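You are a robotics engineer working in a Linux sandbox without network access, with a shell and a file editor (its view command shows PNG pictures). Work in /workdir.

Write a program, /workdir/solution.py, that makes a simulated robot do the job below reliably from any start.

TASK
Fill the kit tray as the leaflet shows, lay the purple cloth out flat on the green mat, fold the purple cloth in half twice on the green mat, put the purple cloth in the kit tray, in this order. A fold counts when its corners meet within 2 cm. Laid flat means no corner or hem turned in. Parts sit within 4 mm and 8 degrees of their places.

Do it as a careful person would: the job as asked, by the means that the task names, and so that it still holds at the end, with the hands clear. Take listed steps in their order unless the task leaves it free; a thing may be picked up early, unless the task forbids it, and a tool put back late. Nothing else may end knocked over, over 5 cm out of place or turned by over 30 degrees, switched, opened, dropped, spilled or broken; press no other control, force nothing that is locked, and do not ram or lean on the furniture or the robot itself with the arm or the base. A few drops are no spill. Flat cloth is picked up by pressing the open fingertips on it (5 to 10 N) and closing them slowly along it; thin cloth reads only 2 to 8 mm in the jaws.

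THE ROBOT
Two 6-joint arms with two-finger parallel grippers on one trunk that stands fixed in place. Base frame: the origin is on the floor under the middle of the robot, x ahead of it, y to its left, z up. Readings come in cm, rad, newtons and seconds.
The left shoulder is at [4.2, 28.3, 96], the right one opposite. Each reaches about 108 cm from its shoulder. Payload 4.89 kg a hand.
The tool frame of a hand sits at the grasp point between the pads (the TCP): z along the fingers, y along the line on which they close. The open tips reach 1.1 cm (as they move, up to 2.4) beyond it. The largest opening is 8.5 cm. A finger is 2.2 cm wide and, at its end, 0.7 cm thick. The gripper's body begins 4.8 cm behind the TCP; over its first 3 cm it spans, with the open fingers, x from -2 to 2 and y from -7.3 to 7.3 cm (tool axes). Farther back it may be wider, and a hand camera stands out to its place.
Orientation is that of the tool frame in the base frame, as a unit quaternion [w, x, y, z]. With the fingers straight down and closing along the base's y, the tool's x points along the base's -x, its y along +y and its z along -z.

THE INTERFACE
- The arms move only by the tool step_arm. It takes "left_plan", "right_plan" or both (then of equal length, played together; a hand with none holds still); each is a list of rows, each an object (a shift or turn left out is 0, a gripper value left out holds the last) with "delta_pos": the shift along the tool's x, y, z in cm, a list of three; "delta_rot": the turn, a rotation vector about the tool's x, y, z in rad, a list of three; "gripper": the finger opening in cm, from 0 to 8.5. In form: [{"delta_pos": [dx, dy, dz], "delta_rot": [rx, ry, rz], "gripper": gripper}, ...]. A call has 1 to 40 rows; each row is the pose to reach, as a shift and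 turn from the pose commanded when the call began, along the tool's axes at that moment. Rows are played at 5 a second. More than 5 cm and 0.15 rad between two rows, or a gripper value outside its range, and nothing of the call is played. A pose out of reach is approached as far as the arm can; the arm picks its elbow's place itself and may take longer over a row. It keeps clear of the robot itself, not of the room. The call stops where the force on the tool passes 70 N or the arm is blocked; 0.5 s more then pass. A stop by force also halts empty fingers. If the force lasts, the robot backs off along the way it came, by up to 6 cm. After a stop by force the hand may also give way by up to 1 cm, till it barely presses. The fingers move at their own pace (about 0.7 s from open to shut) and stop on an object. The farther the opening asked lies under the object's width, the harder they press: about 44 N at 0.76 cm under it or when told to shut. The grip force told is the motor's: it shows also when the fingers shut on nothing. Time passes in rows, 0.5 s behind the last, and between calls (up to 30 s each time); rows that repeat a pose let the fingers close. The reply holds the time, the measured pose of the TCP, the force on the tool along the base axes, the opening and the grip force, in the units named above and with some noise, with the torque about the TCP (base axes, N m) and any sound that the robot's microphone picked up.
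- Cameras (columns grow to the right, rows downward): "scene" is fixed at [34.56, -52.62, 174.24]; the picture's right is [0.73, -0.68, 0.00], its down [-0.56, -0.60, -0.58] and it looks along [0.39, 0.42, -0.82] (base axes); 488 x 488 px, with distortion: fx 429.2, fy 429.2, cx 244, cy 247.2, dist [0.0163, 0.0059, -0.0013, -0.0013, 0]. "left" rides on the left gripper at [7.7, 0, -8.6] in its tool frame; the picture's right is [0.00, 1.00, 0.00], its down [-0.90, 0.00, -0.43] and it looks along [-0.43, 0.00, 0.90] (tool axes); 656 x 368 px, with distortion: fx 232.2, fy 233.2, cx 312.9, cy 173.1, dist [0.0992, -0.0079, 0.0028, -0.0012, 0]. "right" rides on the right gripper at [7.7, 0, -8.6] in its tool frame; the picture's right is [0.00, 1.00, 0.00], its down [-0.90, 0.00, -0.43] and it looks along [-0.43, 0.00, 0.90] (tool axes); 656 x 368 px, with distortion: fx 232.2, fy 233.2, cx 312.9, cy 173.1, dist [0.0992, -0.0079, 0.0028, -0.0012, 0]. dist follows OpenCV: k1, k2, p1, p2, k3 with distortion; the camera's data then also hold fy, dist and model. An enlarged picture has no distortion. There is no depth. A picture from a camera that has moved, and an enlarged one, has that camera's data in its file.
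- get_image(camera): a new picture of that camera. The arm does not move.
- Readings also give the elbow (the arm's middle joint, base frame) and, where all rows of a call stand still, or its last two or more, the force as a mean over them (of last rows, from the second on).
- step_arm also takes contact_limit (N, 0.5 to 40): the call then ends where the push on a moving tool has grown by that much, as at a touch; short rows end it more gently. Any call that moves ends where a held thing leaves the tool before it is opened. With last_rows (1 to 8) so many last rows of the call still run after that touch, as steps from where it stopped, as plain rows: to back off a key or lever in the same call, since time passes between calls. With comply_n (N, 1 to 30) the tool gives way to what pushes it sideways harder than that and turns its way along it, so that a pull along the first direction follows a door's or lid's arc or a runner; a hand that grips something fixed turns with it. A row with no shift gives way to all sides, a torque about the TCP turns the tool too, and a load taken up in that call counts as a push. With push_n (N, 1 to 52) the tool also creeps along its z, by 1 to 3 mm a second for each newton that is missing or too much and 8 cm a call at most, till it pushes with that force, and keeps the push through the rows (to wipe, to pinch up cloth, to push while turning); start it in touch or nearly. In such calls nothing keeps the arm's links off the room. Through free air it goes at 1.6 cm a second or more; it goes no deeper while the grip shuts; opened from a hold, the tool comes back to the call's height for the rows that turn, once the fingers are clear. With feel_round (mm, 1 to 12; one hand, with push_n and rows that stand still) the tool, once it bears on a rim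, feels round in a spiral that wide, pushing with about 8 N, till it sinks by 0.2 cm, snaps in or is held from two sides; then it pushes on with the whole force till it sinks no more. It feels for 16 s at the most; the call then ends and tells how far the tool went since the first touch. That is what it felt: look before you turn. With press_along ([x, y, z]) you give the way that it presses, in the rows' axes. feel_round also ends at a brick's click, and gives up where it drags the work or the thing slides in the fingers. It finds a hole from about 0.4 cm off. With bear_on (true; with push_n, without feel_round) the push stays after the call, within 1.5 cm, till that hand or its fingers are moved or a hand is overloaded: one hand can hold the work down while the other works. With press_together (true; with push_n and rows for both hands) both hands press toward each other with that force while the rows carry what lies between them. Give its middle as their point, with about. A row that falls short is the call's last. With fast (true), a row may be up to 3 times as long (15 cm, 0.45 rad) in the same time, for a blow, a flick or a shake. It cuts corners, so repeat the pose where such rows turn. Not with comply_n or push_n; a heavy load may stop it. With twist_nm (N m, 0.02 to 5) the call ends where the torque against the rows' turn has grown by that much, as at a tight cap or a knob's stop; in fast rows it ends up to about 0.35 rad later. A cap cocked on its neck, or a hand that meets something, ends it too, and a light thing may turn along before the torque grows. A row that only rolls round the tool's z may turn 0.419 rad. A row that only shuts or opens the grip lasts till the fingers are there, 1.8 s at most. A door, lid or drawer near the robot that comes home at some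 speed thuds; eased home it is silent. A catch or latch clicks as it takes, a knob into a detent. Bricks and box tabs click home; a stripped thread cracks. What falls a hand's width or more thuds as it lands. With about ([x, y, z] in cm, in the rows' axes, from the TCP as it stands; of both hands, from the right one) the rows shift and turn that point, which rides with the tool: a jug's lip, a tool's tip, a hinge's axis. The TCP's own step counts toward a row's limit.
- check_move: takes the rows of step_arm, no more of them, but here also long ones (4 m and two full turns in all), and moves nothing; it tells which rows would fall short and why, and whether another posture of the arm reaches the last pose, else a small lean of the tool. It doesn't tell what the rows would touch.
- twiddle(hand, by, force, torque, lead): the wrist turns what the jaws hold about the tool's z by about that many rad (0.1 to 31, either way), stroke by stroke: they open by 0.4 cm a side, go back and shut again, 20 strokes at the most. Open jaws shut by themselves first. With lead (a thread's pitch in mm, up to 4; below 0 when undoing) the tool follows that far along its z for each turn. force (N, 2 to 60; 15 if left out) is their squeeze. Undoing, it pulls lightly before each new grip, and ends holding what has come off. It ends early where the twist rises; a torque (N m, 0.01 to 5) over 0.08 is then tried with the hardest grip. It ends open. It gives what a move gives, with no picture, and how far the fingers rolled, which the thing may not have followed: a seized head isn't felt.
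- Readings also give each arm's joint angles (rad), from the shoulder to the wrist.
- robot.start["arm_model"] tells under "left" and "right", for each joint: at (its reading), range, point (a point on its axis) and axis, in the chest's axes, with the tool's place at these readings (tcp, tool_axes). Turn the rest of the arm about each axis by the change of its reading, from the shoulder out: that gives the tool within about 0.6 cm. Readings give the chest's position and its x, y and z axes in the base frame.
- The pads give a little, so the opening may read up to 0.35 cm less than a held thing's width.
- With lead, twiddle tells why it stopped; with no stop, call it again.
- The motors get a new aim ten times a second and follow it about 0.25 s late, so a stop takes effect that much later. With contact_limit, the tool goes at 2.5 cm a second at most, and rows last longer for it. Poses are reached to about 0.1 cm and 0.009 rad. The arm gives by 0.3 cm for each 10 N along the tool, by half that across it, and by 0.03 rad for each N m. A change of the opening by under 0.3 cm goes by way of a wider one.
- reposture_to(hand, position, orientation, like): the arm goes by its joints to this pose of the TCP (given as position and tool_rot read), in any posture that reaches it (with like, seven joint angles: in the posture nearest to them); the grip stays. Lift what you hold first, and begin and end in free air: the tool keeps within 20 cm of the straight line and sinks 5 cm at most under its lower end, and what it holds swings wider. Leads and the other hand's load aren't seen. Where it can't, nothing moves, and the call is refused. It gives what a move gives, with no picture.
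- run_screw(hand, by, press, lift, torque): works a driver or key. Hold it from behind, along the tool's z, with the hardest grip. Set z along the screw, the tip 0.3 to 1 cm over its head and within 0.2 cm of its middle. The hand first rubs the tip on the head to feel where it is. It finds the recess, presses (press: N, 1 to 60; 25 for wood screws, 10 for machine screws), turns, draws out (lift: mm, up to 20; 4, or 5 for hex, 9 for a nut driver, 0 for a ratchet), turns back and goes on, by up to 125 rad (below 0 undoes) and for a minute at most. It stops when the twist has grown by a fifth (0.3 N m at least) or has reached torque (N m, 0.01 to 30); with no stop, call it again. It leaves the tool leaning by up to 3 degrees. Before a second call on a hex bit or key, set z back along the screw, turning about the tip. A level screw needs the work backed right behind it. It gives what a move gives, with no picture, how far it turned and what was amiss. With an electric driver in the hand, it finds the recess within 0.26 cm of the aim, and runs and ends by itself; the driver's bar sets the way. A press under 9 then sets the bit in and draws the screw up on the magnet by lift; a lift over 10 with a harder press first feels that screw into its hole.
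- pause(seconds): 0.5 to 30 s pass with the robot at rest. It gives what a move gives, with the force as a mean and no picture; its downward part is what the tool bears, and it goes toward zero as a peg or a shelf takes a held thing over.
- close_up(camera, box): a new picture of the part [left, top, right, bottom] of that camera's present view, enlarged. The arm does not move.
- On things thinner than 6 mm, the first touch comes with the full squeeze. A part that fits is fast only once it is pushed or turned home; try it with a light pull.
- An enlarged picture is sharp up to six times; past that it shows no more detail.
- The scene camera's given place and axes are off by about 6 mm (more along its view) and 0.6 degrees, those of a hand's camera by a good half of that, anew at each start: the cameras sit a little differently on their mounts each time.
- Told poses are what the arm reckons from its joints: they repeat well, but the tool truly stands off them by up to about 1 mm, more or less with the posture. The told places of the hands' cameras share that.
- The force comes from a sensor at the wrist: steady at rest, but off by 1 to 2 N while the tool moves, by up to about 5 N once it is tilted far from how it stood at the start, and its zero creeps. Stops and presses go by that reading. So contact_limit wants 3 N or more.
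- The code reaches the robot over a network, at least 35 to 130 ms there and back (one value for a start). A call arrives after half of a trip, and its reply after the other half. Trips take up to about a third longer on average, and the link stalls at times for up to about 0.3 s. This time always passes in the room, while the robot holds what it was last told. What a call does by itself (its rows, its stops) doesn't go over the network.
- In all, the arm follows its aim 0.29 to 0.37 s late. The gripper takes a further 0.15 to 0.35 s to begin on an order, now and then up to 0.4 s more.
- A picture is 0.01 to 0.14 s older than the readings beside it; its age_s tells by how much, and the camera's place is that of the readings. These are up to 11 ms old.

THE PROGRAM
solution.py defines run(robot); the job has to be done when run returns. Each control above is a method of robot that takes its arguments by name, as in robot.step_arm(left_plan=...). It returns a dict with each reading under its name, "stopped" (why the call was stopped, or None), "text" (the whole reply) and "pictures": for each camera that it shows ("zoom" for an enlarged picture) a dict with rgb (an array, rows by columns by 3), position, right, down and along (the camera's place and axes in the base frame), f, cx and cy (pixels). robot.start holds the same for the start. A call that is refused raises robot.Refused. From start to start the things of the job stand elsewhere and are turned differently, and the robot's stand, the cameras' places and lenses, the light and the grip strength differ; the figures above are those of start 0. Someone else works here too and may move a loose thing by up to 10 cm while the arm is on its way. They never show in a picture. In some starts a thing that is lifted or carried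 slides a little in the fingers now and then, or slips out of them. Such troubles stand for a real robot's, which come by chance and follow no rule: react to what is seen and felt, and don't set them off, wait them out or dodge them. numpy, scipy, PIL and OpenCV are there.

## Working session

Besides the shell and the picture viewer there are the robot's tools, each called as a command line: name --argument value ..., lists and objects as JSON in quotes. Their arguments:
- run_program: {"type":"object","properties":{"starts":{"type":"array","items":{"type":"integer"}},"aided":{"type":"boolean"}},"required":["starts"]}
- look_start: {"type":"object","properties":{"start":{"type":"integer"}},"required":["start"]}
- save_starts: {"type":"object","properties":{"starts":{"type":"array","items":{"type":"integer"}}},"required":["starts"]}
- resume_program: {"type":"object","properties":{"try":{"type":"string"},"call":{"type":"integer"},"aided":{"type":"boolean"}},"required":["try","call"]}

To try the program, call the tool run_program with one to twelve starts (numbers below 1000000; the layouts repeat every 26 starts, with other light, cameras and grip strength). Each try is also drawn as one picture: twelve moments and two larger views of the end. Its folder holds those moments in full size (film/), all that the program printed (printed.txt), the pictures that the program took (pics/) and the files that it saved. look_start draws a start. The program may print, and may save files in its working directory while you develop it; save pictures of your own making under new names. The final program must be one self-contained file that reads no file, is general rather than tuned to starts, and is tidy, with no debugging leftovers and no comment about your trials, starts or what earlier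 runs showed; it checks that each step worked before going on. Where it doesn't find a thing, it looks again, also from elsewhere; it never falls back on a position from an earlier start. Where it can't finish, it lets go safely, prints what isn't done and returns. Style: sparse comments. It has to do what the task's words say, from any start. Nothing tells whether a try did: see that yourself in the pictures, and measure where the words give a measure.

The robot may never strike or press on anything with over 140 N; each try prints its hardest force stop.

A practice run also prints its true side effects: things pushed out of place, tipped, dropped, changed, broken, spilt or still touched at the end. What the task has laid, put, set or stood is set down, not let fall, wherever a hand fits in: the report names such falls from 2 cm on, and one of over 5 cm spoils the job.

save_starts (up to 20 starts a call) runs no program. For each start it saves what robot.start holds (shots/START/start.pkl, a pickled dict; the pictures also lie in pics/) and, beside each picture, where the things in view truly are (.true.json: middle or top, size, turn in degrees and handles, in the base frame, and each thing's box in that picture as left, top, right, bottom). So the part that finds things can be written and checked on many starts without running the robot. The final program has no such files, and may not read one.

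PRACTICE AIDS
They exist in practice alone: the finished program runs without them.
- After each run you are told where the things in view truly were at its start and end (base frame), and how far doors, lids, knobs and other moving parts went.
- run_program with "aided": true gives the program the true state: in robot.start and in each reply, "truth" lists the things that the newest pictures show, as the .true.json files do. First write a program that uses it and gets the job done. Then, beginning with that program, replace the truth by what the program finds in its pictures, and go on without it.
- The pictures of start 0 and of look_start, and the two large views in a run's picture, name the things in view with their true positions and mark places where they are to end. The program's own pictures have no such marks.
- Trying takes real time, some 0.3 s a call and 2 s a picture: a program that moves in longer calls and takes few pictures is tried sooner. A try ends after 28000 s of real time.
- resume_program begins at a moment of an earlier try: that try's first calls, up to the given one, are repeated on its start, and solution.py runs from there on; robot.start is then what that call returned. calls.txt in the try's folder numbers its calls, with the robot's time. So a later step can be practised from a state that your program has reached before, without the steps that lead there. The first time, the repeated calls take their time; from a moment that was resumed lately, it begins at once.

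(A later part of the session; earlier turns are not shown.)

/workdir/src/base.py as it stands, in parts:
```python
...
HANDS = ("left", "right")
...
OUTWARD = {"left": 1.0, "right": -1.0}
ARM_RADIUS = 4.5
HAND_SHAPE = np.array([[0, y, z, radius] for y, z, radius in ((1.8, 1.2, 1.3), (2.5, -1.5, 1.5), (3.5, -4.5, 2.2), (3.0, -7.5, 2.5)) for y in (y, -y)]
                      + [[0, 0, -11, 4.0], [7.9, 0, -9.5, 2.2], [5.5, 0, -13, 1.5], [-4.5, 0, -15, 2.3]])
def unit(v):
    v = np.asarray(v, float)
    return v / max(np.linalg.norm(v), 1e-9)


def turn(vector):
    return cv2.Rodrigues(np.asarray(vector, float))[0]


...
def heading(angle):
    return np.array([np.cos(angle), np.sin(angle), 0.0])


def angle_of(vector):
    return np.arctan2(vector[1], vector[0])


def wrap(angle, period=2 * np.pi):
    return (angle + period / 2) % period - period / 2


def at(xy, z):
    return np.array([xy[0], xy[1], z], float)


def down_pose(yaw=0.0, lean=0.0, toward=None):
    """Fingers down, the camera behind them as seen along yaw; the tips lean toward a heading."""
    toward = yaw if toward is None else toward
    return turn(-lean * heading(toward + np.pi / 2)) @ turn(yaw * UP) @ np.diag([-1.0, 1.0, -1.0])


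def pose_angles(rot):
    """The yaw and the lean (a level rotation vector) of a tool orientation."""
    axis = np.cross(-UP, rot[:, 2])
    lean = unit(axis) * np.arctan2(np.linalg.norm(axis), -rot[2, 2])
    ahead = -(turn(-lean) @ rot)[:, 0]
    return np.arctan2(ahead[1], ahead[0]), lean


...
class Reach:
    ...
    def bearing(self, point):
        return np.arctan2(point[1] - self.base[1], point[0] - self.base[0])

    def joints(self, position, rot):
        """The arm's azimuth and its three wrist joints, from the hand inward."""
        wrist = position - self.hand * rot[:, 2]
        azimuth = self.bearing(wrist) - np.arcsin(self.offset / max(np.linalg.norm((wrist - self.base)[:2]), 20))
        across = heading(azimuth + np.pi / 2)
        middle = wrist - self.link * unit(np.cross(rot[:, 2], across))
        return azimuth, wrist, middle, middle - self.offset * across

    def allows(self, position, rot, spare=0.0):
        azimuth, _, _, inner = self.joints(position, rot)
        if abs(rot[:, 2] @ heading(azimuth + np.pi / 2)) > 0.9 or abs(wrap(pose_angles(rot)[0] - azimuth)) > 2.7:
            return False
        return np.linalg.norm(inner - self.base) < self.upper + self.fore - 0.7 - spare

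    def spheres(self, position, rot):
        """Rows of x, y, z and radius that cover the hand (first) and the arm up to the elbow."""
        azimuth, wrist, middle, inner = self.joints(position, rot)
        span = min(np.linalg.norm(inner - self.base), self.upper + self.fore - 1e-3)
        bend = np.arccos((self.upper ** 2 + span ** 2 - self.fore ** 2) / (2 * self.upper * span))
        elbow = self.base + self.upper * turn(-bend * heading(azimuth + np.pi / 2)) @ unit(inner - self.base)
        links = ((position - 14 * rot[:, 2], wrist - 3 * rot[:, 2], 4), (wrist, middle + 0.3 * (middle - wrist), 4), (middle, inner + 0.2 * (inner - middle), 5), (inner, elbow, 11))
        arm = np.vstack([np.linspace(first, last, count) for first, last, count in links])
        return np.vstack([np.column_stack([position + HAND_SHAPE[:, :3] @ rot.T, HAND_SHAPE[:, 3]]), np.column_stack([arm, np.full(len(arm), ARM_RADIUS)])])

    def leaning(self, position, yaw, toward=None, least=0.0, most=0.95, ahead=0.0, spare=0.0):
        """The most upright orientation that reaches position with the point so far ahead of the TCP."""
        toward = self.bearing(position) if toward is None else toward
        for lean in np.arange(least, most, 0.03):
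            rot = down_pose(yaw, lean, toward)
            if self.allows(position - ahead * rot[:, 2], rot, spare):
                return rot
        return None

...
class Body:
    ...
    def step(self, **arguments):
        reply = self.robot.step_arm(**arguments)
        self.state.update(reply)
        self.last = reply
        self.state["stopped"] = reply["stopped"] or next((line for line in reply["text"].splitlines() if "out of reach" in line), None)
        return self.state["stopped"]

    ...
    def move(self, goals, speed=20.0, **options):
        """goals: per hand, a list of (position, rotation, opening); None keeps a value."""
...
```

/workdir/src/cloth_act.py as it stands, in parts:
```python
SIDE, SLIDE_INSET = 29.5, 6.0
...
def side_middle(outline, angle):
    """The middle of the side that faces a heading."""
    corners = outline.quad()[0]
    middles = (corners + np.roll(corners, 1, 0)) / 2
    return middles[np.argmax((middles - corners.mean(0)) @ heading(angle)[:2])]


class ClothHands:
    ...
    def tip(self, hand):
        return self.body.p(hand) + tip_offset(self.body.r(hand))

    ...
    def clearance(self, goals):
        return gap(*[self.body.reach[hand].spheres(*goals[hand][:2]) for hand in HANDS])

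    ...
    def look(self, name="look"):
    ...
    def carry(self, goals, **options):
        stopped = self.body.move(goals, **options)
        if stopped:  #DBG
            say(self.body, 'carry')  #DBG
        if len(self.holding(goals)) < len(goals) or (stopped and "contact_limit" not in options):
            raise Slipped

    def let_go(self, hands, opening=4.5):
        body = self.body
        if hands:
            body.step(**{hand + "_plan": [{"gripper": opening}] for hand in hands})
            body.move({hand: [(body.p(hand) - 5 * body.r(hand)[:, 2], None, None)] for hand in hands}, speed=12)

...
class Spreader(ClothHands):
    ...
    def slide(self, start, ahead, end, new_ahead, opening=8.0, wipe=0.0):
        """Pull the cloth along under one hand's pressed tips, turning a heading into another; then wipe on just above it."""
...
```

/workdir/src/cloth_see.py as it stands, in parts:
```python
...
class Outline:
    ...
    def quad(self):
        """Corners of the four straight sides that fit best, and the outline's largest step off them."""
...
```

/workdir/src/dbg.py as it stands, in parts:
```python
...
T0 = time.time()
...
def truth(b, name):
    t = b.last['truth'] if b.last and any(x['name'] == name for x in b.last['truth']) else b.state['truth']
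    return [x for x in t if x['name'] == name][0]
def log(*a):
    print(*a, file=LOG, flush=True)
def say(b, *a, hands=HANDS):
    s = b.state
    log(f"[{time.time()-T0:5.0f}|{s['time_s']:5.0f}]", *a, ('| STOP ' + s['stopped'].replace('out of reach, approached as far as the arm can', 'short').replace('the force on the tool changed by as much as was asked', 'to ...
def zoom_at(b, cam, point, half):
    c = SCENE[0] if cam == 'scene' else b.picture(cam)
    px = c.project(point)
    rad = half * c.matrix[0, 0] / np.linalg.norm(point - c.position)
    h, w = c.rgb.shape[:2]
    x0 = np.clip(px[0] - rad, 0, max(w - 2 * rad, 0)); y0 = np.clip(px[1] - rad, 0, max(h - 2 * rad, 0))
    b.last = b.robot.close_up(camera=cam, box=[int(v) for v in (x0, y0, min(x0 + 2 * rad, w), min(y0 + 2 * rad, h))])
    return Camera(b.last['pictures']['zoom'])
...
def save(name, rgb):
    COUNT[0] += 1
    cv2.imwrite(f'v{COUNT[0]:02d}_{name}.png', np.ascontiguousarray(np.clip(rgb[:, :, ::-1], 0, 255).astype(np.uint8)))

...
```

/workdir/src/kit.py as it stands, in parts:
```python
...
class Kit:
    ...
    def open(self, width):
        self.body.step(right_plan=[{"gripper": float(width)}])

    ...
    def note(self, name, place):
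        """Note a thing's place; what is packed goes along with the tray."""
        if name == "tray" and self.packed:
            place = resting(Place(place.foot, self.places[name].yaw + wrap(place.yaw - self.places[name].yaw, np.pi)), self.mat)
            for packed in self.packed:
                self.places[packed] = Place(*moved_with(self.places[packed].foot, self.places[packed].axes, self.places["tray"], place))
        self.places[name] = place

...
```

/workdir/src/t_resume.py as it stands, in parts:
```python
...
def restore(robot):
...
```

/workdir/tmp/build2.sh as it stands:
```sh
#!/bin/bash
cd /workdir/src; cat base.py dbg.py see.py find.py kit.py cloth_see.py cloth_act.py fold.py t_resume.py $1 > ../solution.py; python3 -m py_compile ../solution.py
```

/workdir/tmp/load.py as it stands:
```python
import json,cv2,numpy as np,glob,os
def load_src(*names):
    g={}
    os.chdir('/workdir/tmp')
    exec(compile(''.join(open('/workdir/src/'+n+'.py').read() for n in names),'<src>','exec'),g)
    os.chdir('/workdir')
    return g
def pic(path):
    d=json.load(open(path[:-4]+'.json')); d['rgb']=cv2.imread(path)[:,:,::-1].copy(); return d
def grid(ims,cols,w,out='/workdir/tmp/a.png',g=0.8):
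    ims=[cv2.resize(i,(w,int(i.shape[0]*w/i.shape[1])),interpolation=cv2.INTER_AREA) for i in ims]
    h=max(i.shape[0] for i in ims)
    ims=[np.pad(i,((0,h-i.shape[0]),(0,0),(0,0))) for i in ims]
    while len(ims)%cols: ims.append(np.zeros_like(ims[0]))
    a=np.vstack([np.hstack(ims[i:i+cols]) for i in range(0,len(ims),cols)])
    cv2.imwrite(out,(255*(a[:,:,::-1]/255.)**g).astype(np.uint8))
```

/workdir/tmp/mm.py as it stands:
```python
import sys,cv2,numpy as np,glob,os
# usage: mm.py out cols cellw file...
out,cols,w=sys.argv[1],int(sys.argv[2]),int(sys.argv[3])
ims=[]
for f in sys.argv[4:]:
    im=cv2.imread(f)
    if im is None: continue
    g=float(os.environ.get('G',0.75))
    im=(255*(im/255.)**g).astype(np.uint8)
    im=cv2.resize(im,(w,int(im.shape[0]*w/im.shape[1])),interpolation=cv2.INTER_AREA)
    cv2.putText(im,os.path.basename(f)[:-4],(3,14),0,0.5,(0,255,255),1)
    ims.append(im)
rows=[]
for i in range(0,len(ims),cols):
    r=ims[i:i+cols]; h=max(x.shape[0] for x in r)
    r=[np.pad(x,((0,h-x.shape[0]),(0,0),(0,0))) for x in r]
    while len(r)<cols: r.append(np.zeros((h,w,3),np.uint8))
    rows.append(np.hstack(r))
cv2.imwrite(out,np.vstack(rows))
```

```bash
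cd /workdir && cat src/kit.py | sed -n 1,260p
```

```text
PART_GRIP, BLOCK_GRIP, WALL_GRIP = 5.6, 4.4, 4.0
HOVER = {"tray": 30.0}


def hand_shape(width):
    """Rows of x, y, z and radius, in the tool's frame, that cover the hand at an opening; the pads come first."""
    half, tip = width / 2, np.sqrt(5.7 ** 2 - (width / 2 - 0.5) ** 2) - 3.3
    finger = [(x, half + 0.35, tip - z, 0.45) for x in (-0.7, 0.7) for z in (0.4, 1.6, 2.8)]
    finger += [(0, half + 1.3, tip - 4.4, 1.4), (0, half / 2 + 3.4, -4.5, 1.6), (0, 4.3 + width / 10, -7, 2.2), (0, 1.5, -7, 2.2)]
    return np.array([(x, side * y, z, radius) for x, y, z, radius in finger for side in (1, -1)] + [(7.9, 0, -9.5, 2.2), (0, 0, -11, 4.0), (0, 0, -15, 5.5)])


def thing_shape(name):
    size = SIZES[name]
    if name in PARTS:
        return np.array([[0, 0, z, size[0] / 2] for z in np.linspace(1.5, size[2] - 1, 4)])
    corners = box_corners(size)[:4]
    return np.array([[*point[:2], 2.0, 0.0] for k in range(4) for point in np.linspace(corners[k - 1], corners[k], 16)])


def placed(shape, position, rot):
    return np.column_stack([position + shape[:, :3] @ rot.T, shape[:, 3]])


def moved_with(position, rot, start, end):
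    """A pose after it has gone along with a thing from one place to another."""
    change = end.axes @ start.axes.T
    return end.foot + change @ (position - start.foot), change @ rot


def distances(name, place, points):
    size, local = SIZES[name], place.local(points)
    if name in PARTS:
        beside = np.linalg.norm(local[:, :2], axis=1) - size[0] / 2
    else:
        beside = np.linalg.norm(np.maximum(np.abs(local[:, :2]) - size[:2] / 2, 0), axis=1)
    if name == "tray":
        beside = np.maximum(beside, 10.5 - np.abs(local[:, :2] - [0, COMPARTMENT]).max(1))
    return np.hypot(np.maximum(beside, 0), np.maximum(np.abs(local[:, 2] - size[2] / 2) - size[2] / 2, 0))


class Kit:
    """The right hand's work on the tray, the foam block and the parts."""

    def __init__(self, body, mat, edge):
        self.body, self.reach, self.mat, self.level, self.edge = body, body.reach["right"], mat, mat.foot[2], edge
        self.area = [edge, mat.foot[1] - 85], [edge + 55, mat.foot[1] + 25]
        self.places, self.packed, self.fallen, self.home, self.in_hand = {}, [], set(), None, None

    def pose(self):
        return self.body.p("right"), self.body.r("right")

    def go(self, position=None, rot=None, grip=None, **options):
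        return self.body.go("right", position, rot, grip, **options)

    def open(self, width):
        self.body.step(right_plan=[{"gripper": float(width)}])

    def reaches(self, position, rot):
        return abs(pose_angles(rot)[0]) < 2.7 and all(self.reach.allows(position + z * UP, rot) for z in (0, 8))

    def room(self, spheres, besides=()):
        """The least distance from spheres to the things whose places are known."""
        return min([(distances(name, place, spheres[:, :3]) - spheres[:, 3]).min() for name, place in self.places.items() if name not in besides] + [np.inf])

    def hand_room(self, position, rot, width, besides):
        spheres = placed(hand_shape(width), position, rot)
        return min(self.room(spheres, besides), (spheres[12:, 2] - spheres[12:, 3]).min() - self.level)

    def rise(self):
        position = self.pose()[0]
        if position[2] < self.level + 17:
            self.go(at(position, self.level + 18))

    def hover(self, point, height):
        yaw = self.reach.bearing(point)
        position = at(point[:2] - 3 * heading(yaw)[:2], self.level + height)
        while self.reach.leaning(position, yaw, most=0.5) is None:
            position = position - 2 * heading(yaw)
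        self.rise()
        self.go(position, self.reach.leaning(position, yaw), 8.5, speed=24)

    def loose(self):
        return [name for name in ("block", *PARTS) if name not in self.packed]

    def note(self, name, place):
        """Note a thing's place; what is packed goes along with the tray."""
        if name == "tray" and self.packed:
            place = resting(Place(place.foot, self.places[name].yaw + wrap(place.yaw - self.places[name].yaw, np.pi)), self.mat)
            for packed in self.packed:
                self.places[packed] = Place(*moved_with(self.places[packed].foot, self.places[packed].axes, self.places["tray"], place))
        self.places[name] = place

    def scan(self, names):
        """Take a picture; gives it, and the rough places that it shows for the things."""
        camera, seen = self.body.picture("right"), {}
        for name in names:
            places = spot(camera, name, self.level, *self.area, self.places.get("tray"), name in self.fallen)
            if places:
                seen[name] = places
                log('   scan', versus(self.body, name, places[0]))  #DBG
                if name not in self.places or (name != "tray" and np.linalg.norm(places[0].foot - self.places[name].foot) > 2):
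                    self.places[name] = places[0]
        return camera, seen

    def search(self, names, first=0):
        """Look over the table from one lookout after another until the things have been seen."""
        seen = {}
        for x, y in np.roll([(8, -36), (25, -54), (9, -62), (23, -20)], -first, 0):
            self.hover(np.array([self.edge + x, self.mat.foot[1] + y]), 44)
            seen.update(self.scan(names)[1])
            if len(seen) == len(names):
                break
        return seen

    def locate(self, name, others=()):
        """A thing's exact place, from a picture above it; if it is no longer there it is searched for."""
        rough = self.places.get(name)
        for attempt in range(6):
            rough = rough or self.search([name], attempt).get(name, [None])[0]
            if rough is not None:
                self.hover(rough(SIZES[name][2] / 2 * UP), HOVER.get(name, 20.0))
                camera, seen = self.scan(dict.fromkeys([name, *others]))
                if name in seen and all(np.linalg.norm(place.foot - rough.foot) > 6 for place in seen[name]):
                    rough = seen[name][0]
                    continue
                place = max((measure(camera, name, place, self.mat) for place in seen.get(name, [rough])), key=lambda place: place.support)
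                say(self.body, 'locate', versus(self.body, name, place), hands=[])  #DBG
                if place.support > 0.55:
                    self.note(name, place)
                    return self.places[name]
            rough = None
            self.fallen.add(name)
        raise Stuck(f"the {TITLES[name]} was not found")

    def target(self, name):
        """Where the leaflet has a thing, by the places of the tray and of the block in it."""
        if name == "block":
            return Place(self.places["tray"]([0, SLOT, FLOOR]), self.places["tray"].axes)
        return Place(self.places["block"]([PARTS[name].hole, 0, BLOCK_SIZE[2] - HOLE_DEPTH]), self.places["block"].axes)

    def grip_poses(self, name, place):
        """(cost, lean, position, orientation) of the ways to take a thing that the arm reaches."""
        bearing = self.reach.bearing(place.foot)
        if not place.upright:
            for half in (0, np.pi):
                for lean in np.arange(-0.9, 0.5, 0.15):
                    rot = down_pose(wrap(angle_of(place.axes[:, 2]) + half), lean)
                    position = at(place([0, 0, 3.2]), place.foot[2] - PARTS[name].radius + 0.4) - tip_offset(rot)
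                    if self.reaches(position, rot):
                        yield 0.5 * abs(lean), lean, position, rot
            return
        if name == "block":
            ways = [(place([offset, 0, BLOCK_GRIP]), wrap(place.yaw + half), 0.15 * abs(offset)) for offset in np.arange(-8, 8.1, 2) for half in (0, np.pi)]
        else:
            ways = [(place([0, 0, PART_GRIP]), bearing + off, 0.0) for off in np.arange(-2.1, 2.11, 0.15)]
        for position, yaw, cost in ways:
            for lean in np.arange(0, 0.8, 0.04):
                rot = place.axes @ turn(-place.yaw * UP) @ down_pose(yaw, lean, yaw + np.pi * (np.cos(yaw - bearing) < 0))
                if self.reaches(position, rot):
                    yield cost + 4 * lean + 0.25 * abs(wrap(yaw - bearing)), lean, position, rot
                    break

    def grips(self, name, place):
        """The ways to take a thing at a place for which the hand has room, the best first."""
        found = []
        for cost, lean, position, rot in self.grip_poses(name, place):
            view = self.room(np.column_stack([np.linspace(place.foot + 2 * UP, position + rot @ [7.7, 0, -16], 9)[1:5], np.zeros(4)]), [name])
            for spare in (1.0, 0.6):
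                width = SIZES[name][1] + 2 * spare
                room = self.hand_room(position, rot, width, [name])
                if room > 0.1:
                    found.append(SimpleNamespace(cost=cost + 2 * max(1.5 - room, 0) + 0.4 * max(1.5 - view, 0) - spare, position=position, rot=rot, width=width, lean=lean))
                    break
        return sorted(found, key=lambda grip: grip.cost)

    def direct_grip(self, name, place):
        """The best upright grip with which a thing can go straight to its place in the tray, or None."""
        for grip in self.grips(name, place) if place.upright else ():
            if grip.lean == 0 and (name in PARTS or self.reaches(*moved_with(grip.position, grip.rot, place, self.target(name)))):
                return grip
        return None

    def free_spots(self, name, place, margin):
        """Points of the bare table within easy reach, the nearest to a thing first."""
        points = [np.array([x, y, self.level]) for x in np.arange(self.edge + 6, self.edge + 38, 3.0) for y in self.mat.foot[1] - np.arange(22, 72, 3.0)]
        points = [point for point in points if self.reach.allows(point + 14 * UP, down_pose(), 2.0) and self.room(np.array([[*(point + UP), 0]]), [name]) > margin]
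        tray = self.places["tray"]
        return sorted((point for point in points if (np.abs(tray.local(point))[:2] > TRAY_SIZE[:2] / 2).any()), key=lambda point: np.linalg.norm(point - place.foot))

    def stages(self, name, place, point):
        """The places at a point of the table that bring a thing a step nearer to being packed, the best first."""
        if name == "block":
            return [Place(point, place.yaw + yaw) for yaw in (0, 0.6, -0.6, 1.2, -1.2)]
        if place.upright:
            return [Place(point, place.axes)]
        stood = turn(np.pi / 2 * unit(np.cross(place.axes[:, 2], UP))) @ place.axes
        return [Place(point, turn((self.reach.bearing(point) + off - angle_of(place.axes[:, 2])) * UP) @ stood) for off in (0, 0.6, -0.6)]

    def staging(self, name, place):
        """A grip for a thing that cannot go straight to the tray, and a free place from which it can."""
        grips = self.grips(name, place)
        for margin in (7.0, 4.5, 2.5) if grips else ():
            for point in self.free_spots(name, place, margin + 1.5)[:40]:
                for stage in self.stages(name, place, point):
                    shape = placed(thing_shape(name), stage.foot, stage.axes)
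                    if shape[:, 0].min() < self.edge + 3 or self.room(shape, [name]) < margin:
                        continue
                    for grip in grips:
                        end = moved_with(grip.position, grip.rot, place, stage)
                        if end[1][2, 2] < -0.55 and self.reaches(*end) and self.hand_room(*end, grip.width, [name]) > 1:
                            if self.direct_grip(name, stage):
                                return grip, stage
                            break
        if not place.upright:
            for point in self.free_spots(name, place, 11)[:60]:
                for side in (1.2, -1.2):
                    stage = place.changed(point + PARTS[name].radius * UP - place.foot, (self.reach.bearing(point) + side - angle_of(place.axes[:, 2])) * UP)
                    for grip in grips:
                        end = moved_with(grip.position, grip.rot, place, stage)
                        if self.reaches(*end) and self.hand_room(*end, grip.width, [name]) > 1 and any(later.lean < -0.8 and later.rot[:, 2] @ stage.axes[:, 2] < 0 for later in self.grips(name, stage)):
                            return grip, stage
        raise Stuck(f"no way was found to take the {TITLES[name]}")

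    def look_closely(self, name, place, spans, up_to=np.inf):
        camera = self.body.close_up("right", place(box_corners(SIZES[name] + 2)))
        place = fit_block([camera], place, spans=spans) if name == "block" else fit_part(camera, place, name, up_to, spans)
        say(self.body, 'close look', versus(self.body, name, place), hands=[])  #DBG
        return place

    def pick(self, name, grip):
        """Take a thing, looking again on the way down; False if it has moved or is not in the fingers."""
        planned = self.places[name]
        say(self.body, 'grip', np.round(np.degrees([pose_angles(grip.rot)[0], grip.lean])), round(grip.cost, 2), grip.width, hands=[])  #DBG
        self.go(at(grip.position, self.level + 19), grip.rot, grip.width, speed=24)
        self.go(at(grip.position, self.level + 14))
        place = self.look_closely(name, planned, (0.6, 0.3, 0.12))
        if place.support < 0.45:
            return False
        position, rot = moved_with(grip.position, grip.rot, planned, place)
        self.go(at(position, self.level + 13.5), rot)
        if self.go(position, speed=12, contact_limit=4):
            say(self.body, 'barred', hands=['right'])  #DBG
            return False
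        last = self.look_closely(name, place, (0.4, 0.15), 3.0 if place.upright else np.inf)
        if last.support < 0.35 or np.linalg.norm(last.foot - place.foot) > 0.6:
            return False
        self.open(0)
        say(self.body, 'gripped', hands=['right'])  #DBG
        if not self.holds(name):
            self.open(grip.width)
            return False
        self.places[name], (position, rot) = place, self.pose()
        centred = rot.T @ (place.foot - position) * [1, 0, 1]
        self.in_hand = centred, rot.T @ place.axes
        return True

    def holds(self, name):
```

```bash
cd /workdir && python3 - <<'E'
import re
s=open('src/base.py').read()
old=s[s.index("    def joints(self"):s.index("    def leaning(self")]
new='''    def joints(self, position, rot):
        """The arm's azimuth and its three wrist joints, from the hand inward."""
        wrist = position - self.hand * rot[:, 2]
        azimuth = self.bearing(wrist) - np.arcsin(self.offset / max(np.linalg.norm((wrist - self.base)[:2]), 20))
        across = heading(azimuth + np.pi / 2)
        middle = wrist - self.link * unit(np.cross(rot[:, 2], across))
        return azimuth, wrist, middle, middle - self.offset * across

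    def elbow(self, azimuth, inner):
        span = np.clip(np.linalg.norm(inner - self.base), 10, self.upper + self.fore - 1e-3)
        bend = np.arccos((self.upper ** 2 + span ** 2 - self.fore ** 2) / (2 * self.upper * span))
        return self.base + self.upper * turn(-bend * heading(azimuth + np.pi / 2)) @ unit(inner - self.base)

    def allows(self, position, rot, spare=0.0):
        azimuth, wrist, middle, inner = self.joints(position, rot)
        if abs(rot[:, 2] @ heading(azimuth + np.pi / 2)) > 0.9 or abs(wrap(pose_angles(rot)[0] - azimuth)) > 2.7:
            return False
        if rot[2, 2] > -0.6 and unit(inner - self.elbow(azimuth, inner)) @ unit(wrist - middle) < -0.997:
            return False
        return np.linalg.norm(inner - self.base) < self.upper + self.fore - 0.7 - spare

    def spheres(self, position, rot):
        """Rows of x, y, z and radius that cover the hand (first) and the arm up to the elbow."""
        azimuth, wrist, middle, inner = self.joints(position, rot)
        links = ((position - 14 * rot[:, 2], wrist - 3 * rot[:, 2], 4), (wrist, middle + 0.3 * (middle - wrist), 4), (middle, inner + 0.2 * (inner - middle), 5), (inner, self.elbow(azimuth, inner), 11))
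        arm = np.vstack([np.linspace(first, last, count) for first, last, count in links])
        return np.vstack([np.column_stack([position + HAND_SHAPE[:, :3] @ rot.T, HAND_SHAPE[:, 3]]), np.column_stack([arm, np.full(len(arm), ARM_RADIUS)])])

'''
open('tmp/base_new.py','w').write(s.replace(old,new))
E
cat > tmp/t19.py <<'E'
import sys,pickle; sys.path.insert(0,'/workdir/tmp')
from load import *
g={}; exec(open('tmp/base_new.py').read(),g); globals().update(g)
st=pickle.load(open('shots/0/start.pkl','rb'))
b=Body(SimpleNamespace(start=st))
def q5(reach,p,rot):
    az,wr,mid,inn=reach.joints(p,rot); f=inn-reach.elbow(az,inn); l=wr-mid; h=heading(az)
    return np.degrees(np.arctan2(f@h,f[2])%(2*np.pi)+np.pi/2-np.arctan2(l@h,l[2]))
for hand,p in (('left',[51.5,16.8,85.5]),('right',[53.5,1.2,80.9])):
    t=-OUTWARD[hand]*0.2
    print(q5(b.reach[hand],np.array(p),down_pose(t-OUTWARD[hand]*np.pi/2,np.pi/2,t)))
for lean in (90,85,80,75,70):
  for splay in (0.2,):
    row=[]
    for lane in (0,8.5):
      for hand in HANDS:
        t=-OUTWARD[hand]*splay; rot=down_pose(t-OUTWARD[hand]*np.pi/2,np.radians(lean),t)
        row+=[round(q5(b.reach[hand],np.array([x,lane+OUTWARD[hand]*5.5,z]),rot)) for x,z in ((58,73),(54,73),(54,80))]
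    print(lean,splay,row)
E
python3 tmp/t19.py; G=0.7 python3 tmp/mm.py tmp/m.png 2 600 runs/050_start23/v02_overhang.png runs/050_start23/v03_open.png
```

```text
288.4879191931778
265.60416903274125
90 0.2 [273, 277, 274, 273, 277, 274, 282, 287, 285, 262, 266, 263]
85 0.2 [268, 272, 269, 268, 272, 269, 278, 283, 280, 258, 261, 258]
80 0.2 [263, 267, 263, 263, 267, 263, 273, 278, 274, 252, 255, 252]
75 0.2 [258, 261, 257, 258, 261, 257, 268, 273, 268, 247, 250, 246]
70 0.2 [252, 256, 250, 252, 256, 250, 262, 267, 262, 241, 244, 239]
```

View /workdir/tmp/m.png

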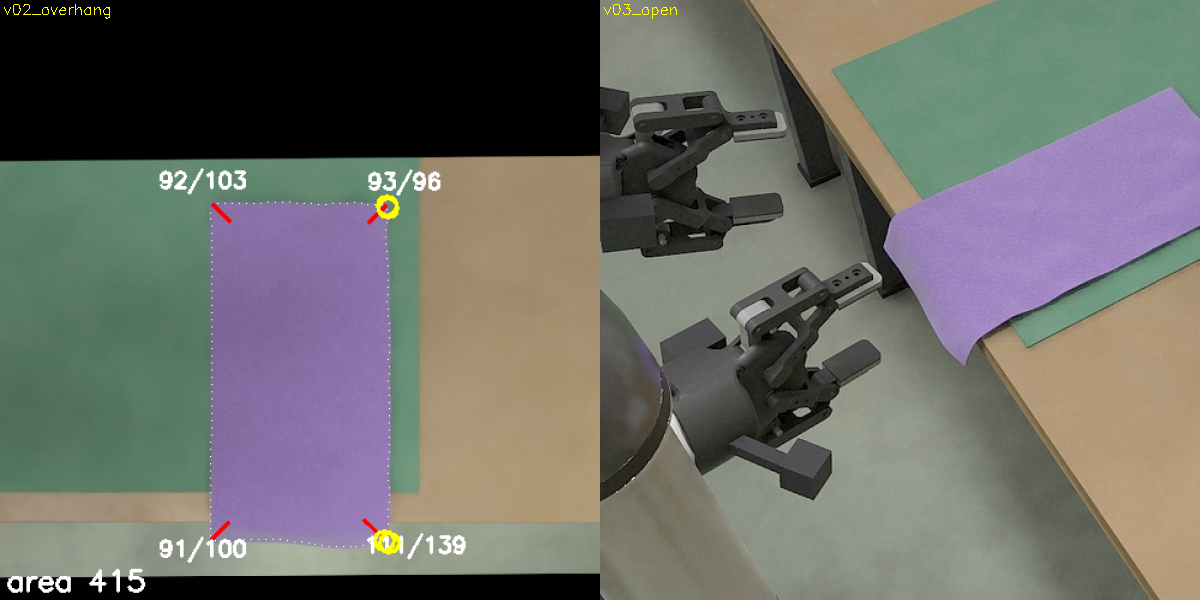

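```bash
cd /workdir && python3 - <<'E'
s=open('tmp/base_new.py').read()
s=s.replace('''        if rot[2, 2] > -0.6 and unit(inner - self.elbow(azimuth, inner)) @ unit(wrist - middle) < -0.997:
            return False
''','''        if rot[2, 2] > -0.6 and np.cross(inner - self.elbow(azimuth, inner), wrist - middle) @ heading(azimuth + np.pi / 2) > 0:
            return False
''')
open('src/base.py','w').write(s)
E
cat > src/t_f2.py <<'E'

OVERHANG, CLAMP_GAP, SPLAY, CLAMP_LEAN = 3.4, 0.7, 0.2, 1.2
SCOOP = ((0.6, -3.2, 5.4), (0.7, -2.2, 4.3), (0.9, -1.2, 3.2), (1.1, -0.3, 2.1), (1.1, 0.2, 1.0), (CLAMP_GAP, 0.3, 0.0))

def spread_of(t):
    c = np.array(t['own_corners'])
    return round(float(np.linalg.norm(c[:, None, :2] - c[:, :2], axis=-1).max()), 1)

def clamp_goal(hand, tip, pitch=0.0, grip=None):
    """The pose with the lower fingertip at a point."""
    toward = -OUTWARD[hand] * SPLAY
    rot = turn(pitch * heading(np.pi / 2)) @ down_pose(toward - OUTWARD[hand] * np.pi / 2, CLAMP_LEAN, toward)
    half = (grip or 0) / 2
    return tip - rot @ [0, -half * np.sign(rot[2, 1]), np.sqrt(5.7 ** 2 - (half - 0.5) ** 2) - 3.3], rot, grip

def shot(w, name, point, half=16):
    save(name, zoom_at(w.body, 'scene', point, half).rgb)

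def clamp(w, points):
    body = w.body
    spot = lambda hand, back, z, aside=0.0: np.array([w.edge - back, points[hand][1] + OUTWARD[hand] * aside, w.level + z])
    body.move({hand: [clamp_goal(hand, spot(hand, back, z, aside), pitch, 6.5) for back, z, aside, pitch in ((6, 18, 6, 0.7), (5, 4, 1, 0.2), (4.5, -4.2, 0, 0.05))] for hand in points}, speed=20)
    say(body, 'before clamp')
    body.move({hand: [clamp_goal(hand, spot(hand, 0.6, -4.2), 0, 6.5)] for hand in points}, speed=4, contact_limit=4)
    say(body, 'at clamp', truth(body, 'purple cloth')['own_corners'])
    shot(w, 'open', w.tip('right') + [0, 5, 0])
    body.move({hand: [clamp_goal(hand, spot(hand, back, z), 0, grip) for back, z, grip in SCOOP] for hand in points}, speed=3)
    body.step(**{hand + "_plan": [{"gripper": 0.0}] for hand in points})
    shot(w, 'shut', w.tip('right') + [0, 5, 0])
    say(body, 'clamped', truth(body, 'purple cloth')['own_corners'])

def fold_over(w, outline):
    body = w.body
    far, near = side_middle(outline, 0), side_middle(outline, np.pi)
    way = unit(far - near)
    corners = outline.quad()[0]
    ends = sorted(corners[np.argsort(corners[:, 0])[2:]], key=lambda corner: -corner[1])
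    ends = {hand: end + 2.0 * unit(far - end) for hand, end in zip(HANDS, ends)}
    free = {hand: (end[0] - w.edge + CLAMP_GAP) / way[0] for hand, end in ends.items()}
    starts = {hand: ends[hand] - free[hand] * way for hand in HANDS}
    stops = {hand: ends[hand] - (SIDE - free[hand]) * way for hand in HANDS}
    last = next(pitch for pitch in np.arange(2.2, 0.4, -0.05) if all(body.reach[hand].allows(*clamp_goal(hand, at(stops[hand], w.level + z), pitch)[:2], 0.5) for hand in HANDS for z in (0, 5)))
    log('free', free, 'last', last, 'clear', w.clearance({hand: clamp_goal(hand, at(starts[hand], w.level)) for hand in HANDS}), w.clearance({hand: clamp_goal(hand, at(stops[hand], w.level), last) for hand in HANDS}))
    clamp(w, starts)
    height = 0.42 * np.linalg.norm(stops['left'] - starts['left'])
    arc_ = lambda angles: {hand: [clamp_goal(hand, at(starts[hand] + (stops[hand] - starts[hand]) * (1 - np.cos(angle)) / 2, w.level + 0.9 + height * np.sin(angle)), min(0.9 * angle, last)) for angle in angles] for hand in HANDS}
    w.carry(arc_(np.linspace(0, np.pi, 13)[:7]), speed=8)
    shot(w, 'top', w.tip('right') + [0, 5, -4])
    w.carry(arc_(np.linspace(0, np.pi, 13)[7:]), speed=8)
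    shot(w, 'over', w.tip('right') + [-4, 5, 0])
    say(body, 'over', truth(body, 'purple cloth')['own_corners'])
    w.let_go(HANDS, 4)

def run(robot):
    w, folds = restore(robot)
    body = w.body
    outline = w.look()
    lane = np.clip(0, w.mat[1] - 8, w.mat[1] + 8)
    way = angle_of(side_middle(outline, 0) - side_middle(outline, np.pi))
    w.slide(outline.quad()[0].mean(0), way, np.array([w.edge + 18, lane]), np.pi / 2)
    outline = w.look(); w.note('turned')
    near = side_middle(outline, np.pi)
    way = angle_of(near - side_middle(outline, 0))
    w.slide(near - 5.5 * heading(way)[:2], way, np.array([w.edge + 5.5 - OVERHANG, lane]), np.pi)
    outline = w.look(); w.note('overhang')
    try:
        fold_over(w, outline)
    except Slipped:
        print('slipped')
    w.look(); w.note('end')
    print(spread_of(w.truth), round(time.time() - T0))
    print(open('log.txt').read())
E
sed -i 's#tmp/base_new.py#src/base.py#' tmp/t19.py; cat >> tmp/t19.py <<'E'
t=-0.2
for lean in (90,80,75,70): print([b.reach['left'].allows(np.array([x,14,z]),down_pose(t-np.pi/2,np.radians(lean),t)) for x,z in ((58,73),(54,73),(54,80))])
E
python3 tmp/t19.py | tail -4; tmp/build2.sh t_f2.py
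```

```text
[False, False, False]
[False, False, False]
[np.True_, False, np.True_]
[np.True_, np.True_, np.True_]
```

resume_program --try "042_start23" --call 274 --aided true

```text
start 23: the program ran to its end; ended at 545 s after 44 calls; force stops 0; side effects: none; picture: runs/051_start23/film.png
truly, at the start (base frame, cm): kit tray middle [86.1, -3.1, 75.9], turned 150.0 degrees; foam block middle [78.4, -29.2, 76.1], turned -171.0 degrees; blue spray bottle middle [69.4, -47.8, 78.8], turned 34.0 degrees; green refill bottle middle [83.3, -53.3, 78.1], turned 23.0 degrees; yellow swab tube middle [101.0, -41.7, 77.6], turned 137.0 degrees; red lens brush middle [95.4, -33.9, 77.9], turned -68.0 degrees; purple cloth middle [80.2, 43.7, 76.1], its own corners [[70.9, 47.3, 74.1], [78.3, 43.6, 74.1], [77.0, 39.4, 77.4], [87.1, 55.4, 74.1]], 27% lying open; green mat top [81.5, 16.5, 74.2], turned -90.0 degrees; kit tray top [87.6, -0.5, 74.5], turned 150.0 degrees
truly, at the end (base frame, cm): kit tray middle [80.5, -39.6, 75.7], turned 150.0 degrees; foam block middle [75.0, -49.0, 76.5], turned 149.0 degrees; blue spray bottle middle [81.4, -52.9, 80.8], turned 8.0 degrees; green refill bottle middle [76.8, -50.1, 80.1], turned 1.0 degrees; yellow swab tube middle [72.3, -47.4, 79.6], turned 108.0 degrees; red lens brush middle [68.2, -45.0, 79.9], turned -105.0 degrees; purple cloth middle [81.2, 8.2, 74.6], its own corners [[86.8, 1.1, 74.5], [89.3, 1.2, 74.8], [89.0, 1.7, 75.5], [86.6, 1.1, 74.3]], 28% lying open; green mat top [81.5, 16.5, 74.2], turned -90.0 degrees; kit tray top [82.0, -37.0, 74.3], turned 150.0 degrees
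2.7 164
resumed 042_start23 478.0
[    6|  480] look [[65.3, 1.9, 74.5], [65.7, 31.2, 74.3], [66.3, 31.8, 74.3], [65.4, 2.0, 74.4]] 0.5 75.5 area 447 off 0.35 sides [29.92, 14.93, 29.74, 15.0] flaws [0.18, 0.25, 0.34, 0.36] 
[   25|  490] slid [ 6. -8.] 0  | l p[79.1, 8.6, 75.6] F[-1.2, 2.5, 8.2] o8.0 g3.0
[   32|  497] look [[93.3, 0.5, 74.5], [64.3, 1.9, 74.3], [63.8, 2.5, 74.3], [93.1, 0.5, 74.3]] 0.51 75.3 area 436 off 0.41 sides [14.84, 29.56, 14.72, 29.44] flaws [0.41, 0.16, 0.14, 0.15] 
[   48|  506] slid [-7. -0.] 0  | l p[63.4, 8.5, 75.6] F[3.1, -0.9, 7.8] o8.07 g2.7
[   57|  511] look [[87.4, 1.0, 74.5], [59.2, 1.2, 71.8], [59.5, 1.6, 71.3], [87.2, 0.9, 74.4]] 0.48 74.9 area 415 off 0.68 sides [14.91, 28.49, 14.6, 27.94] flaws [0.72, 0.15, 0.11, 0.19] 
free {'left': np.float64(27.280459645472092), 'right': np.float64(27.099675900611285)} last 1.2500000000000036 clear 3.6140121717295415 3.6185822925552102
[   62|  518] before clamp  | l p[56.2, 13.9, 73.7] F[1.5, -1.3, 0.2] o6.47 g0.0 | r p[56.7, 3.2, 73.6] F[-0.9, -0.7, 0.5] o6.51 g0.0
[   64|  520] at clamp [[87.4, 1.0, 74.5], [59.2, 1.2, 71.8], [59.5, 1.6, 71.3], [87.2, 0.9, 74.4]]  | l p[60.1, 14.1, 73.6] F[1.1, -1.3, -0.1] o6.47 g0.0 | r p[60.1, 3.2, 73.6] F[-1.1, -0.8, 0.2] o6.51 g0.1
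[   79|  524] clamped [[86.8, 1.2, 74.5], [57.8, 1.6, 75.5], [58.9, 1.6, 75.1], [86.6, 1.1, 74.4]]  | l p[58.1, 14.3, 75.3] F[0.6, -3.3, 0.7] o0.39 g9.5 | r p[58.2, 3.0, 75.3] F[-1.2, 1.0, 0.9] o0.31 g15.2
[  133|  532] over [[86.7, 1.1, 74.4], [85.5, 1.4, 78.3], [85.4, 1.5, 77.3], [86.5, 1.0, 74.3]]  | l p[85.7, 14.2, 77.7] F[0.9, -1.8, 5.0] o0.39 g10.6 | r p[85.4, 2.8, 78.1] F[2.9, 4.9, 10.2] o0.31 g16.2
[  163|  545] look [[86.8, 1.1, 74.5], [89.3, 1.2, 74.8], [89.0, 1.7, 75.5], [86.6, 1.1, 74.3]] 0.28 75.8 area 237 off 0.24 sides [15.1, 15.82, 14.7, 15.92] flaws [0.2, 0.24, 0.16, 0.15]
```

```bash
cd /workdir && G=0.7 python3 tmp/mm.py tmp/m.png 3 460 runs/051_start23/v0[3-7]*.png
```

```text
(no output)
```

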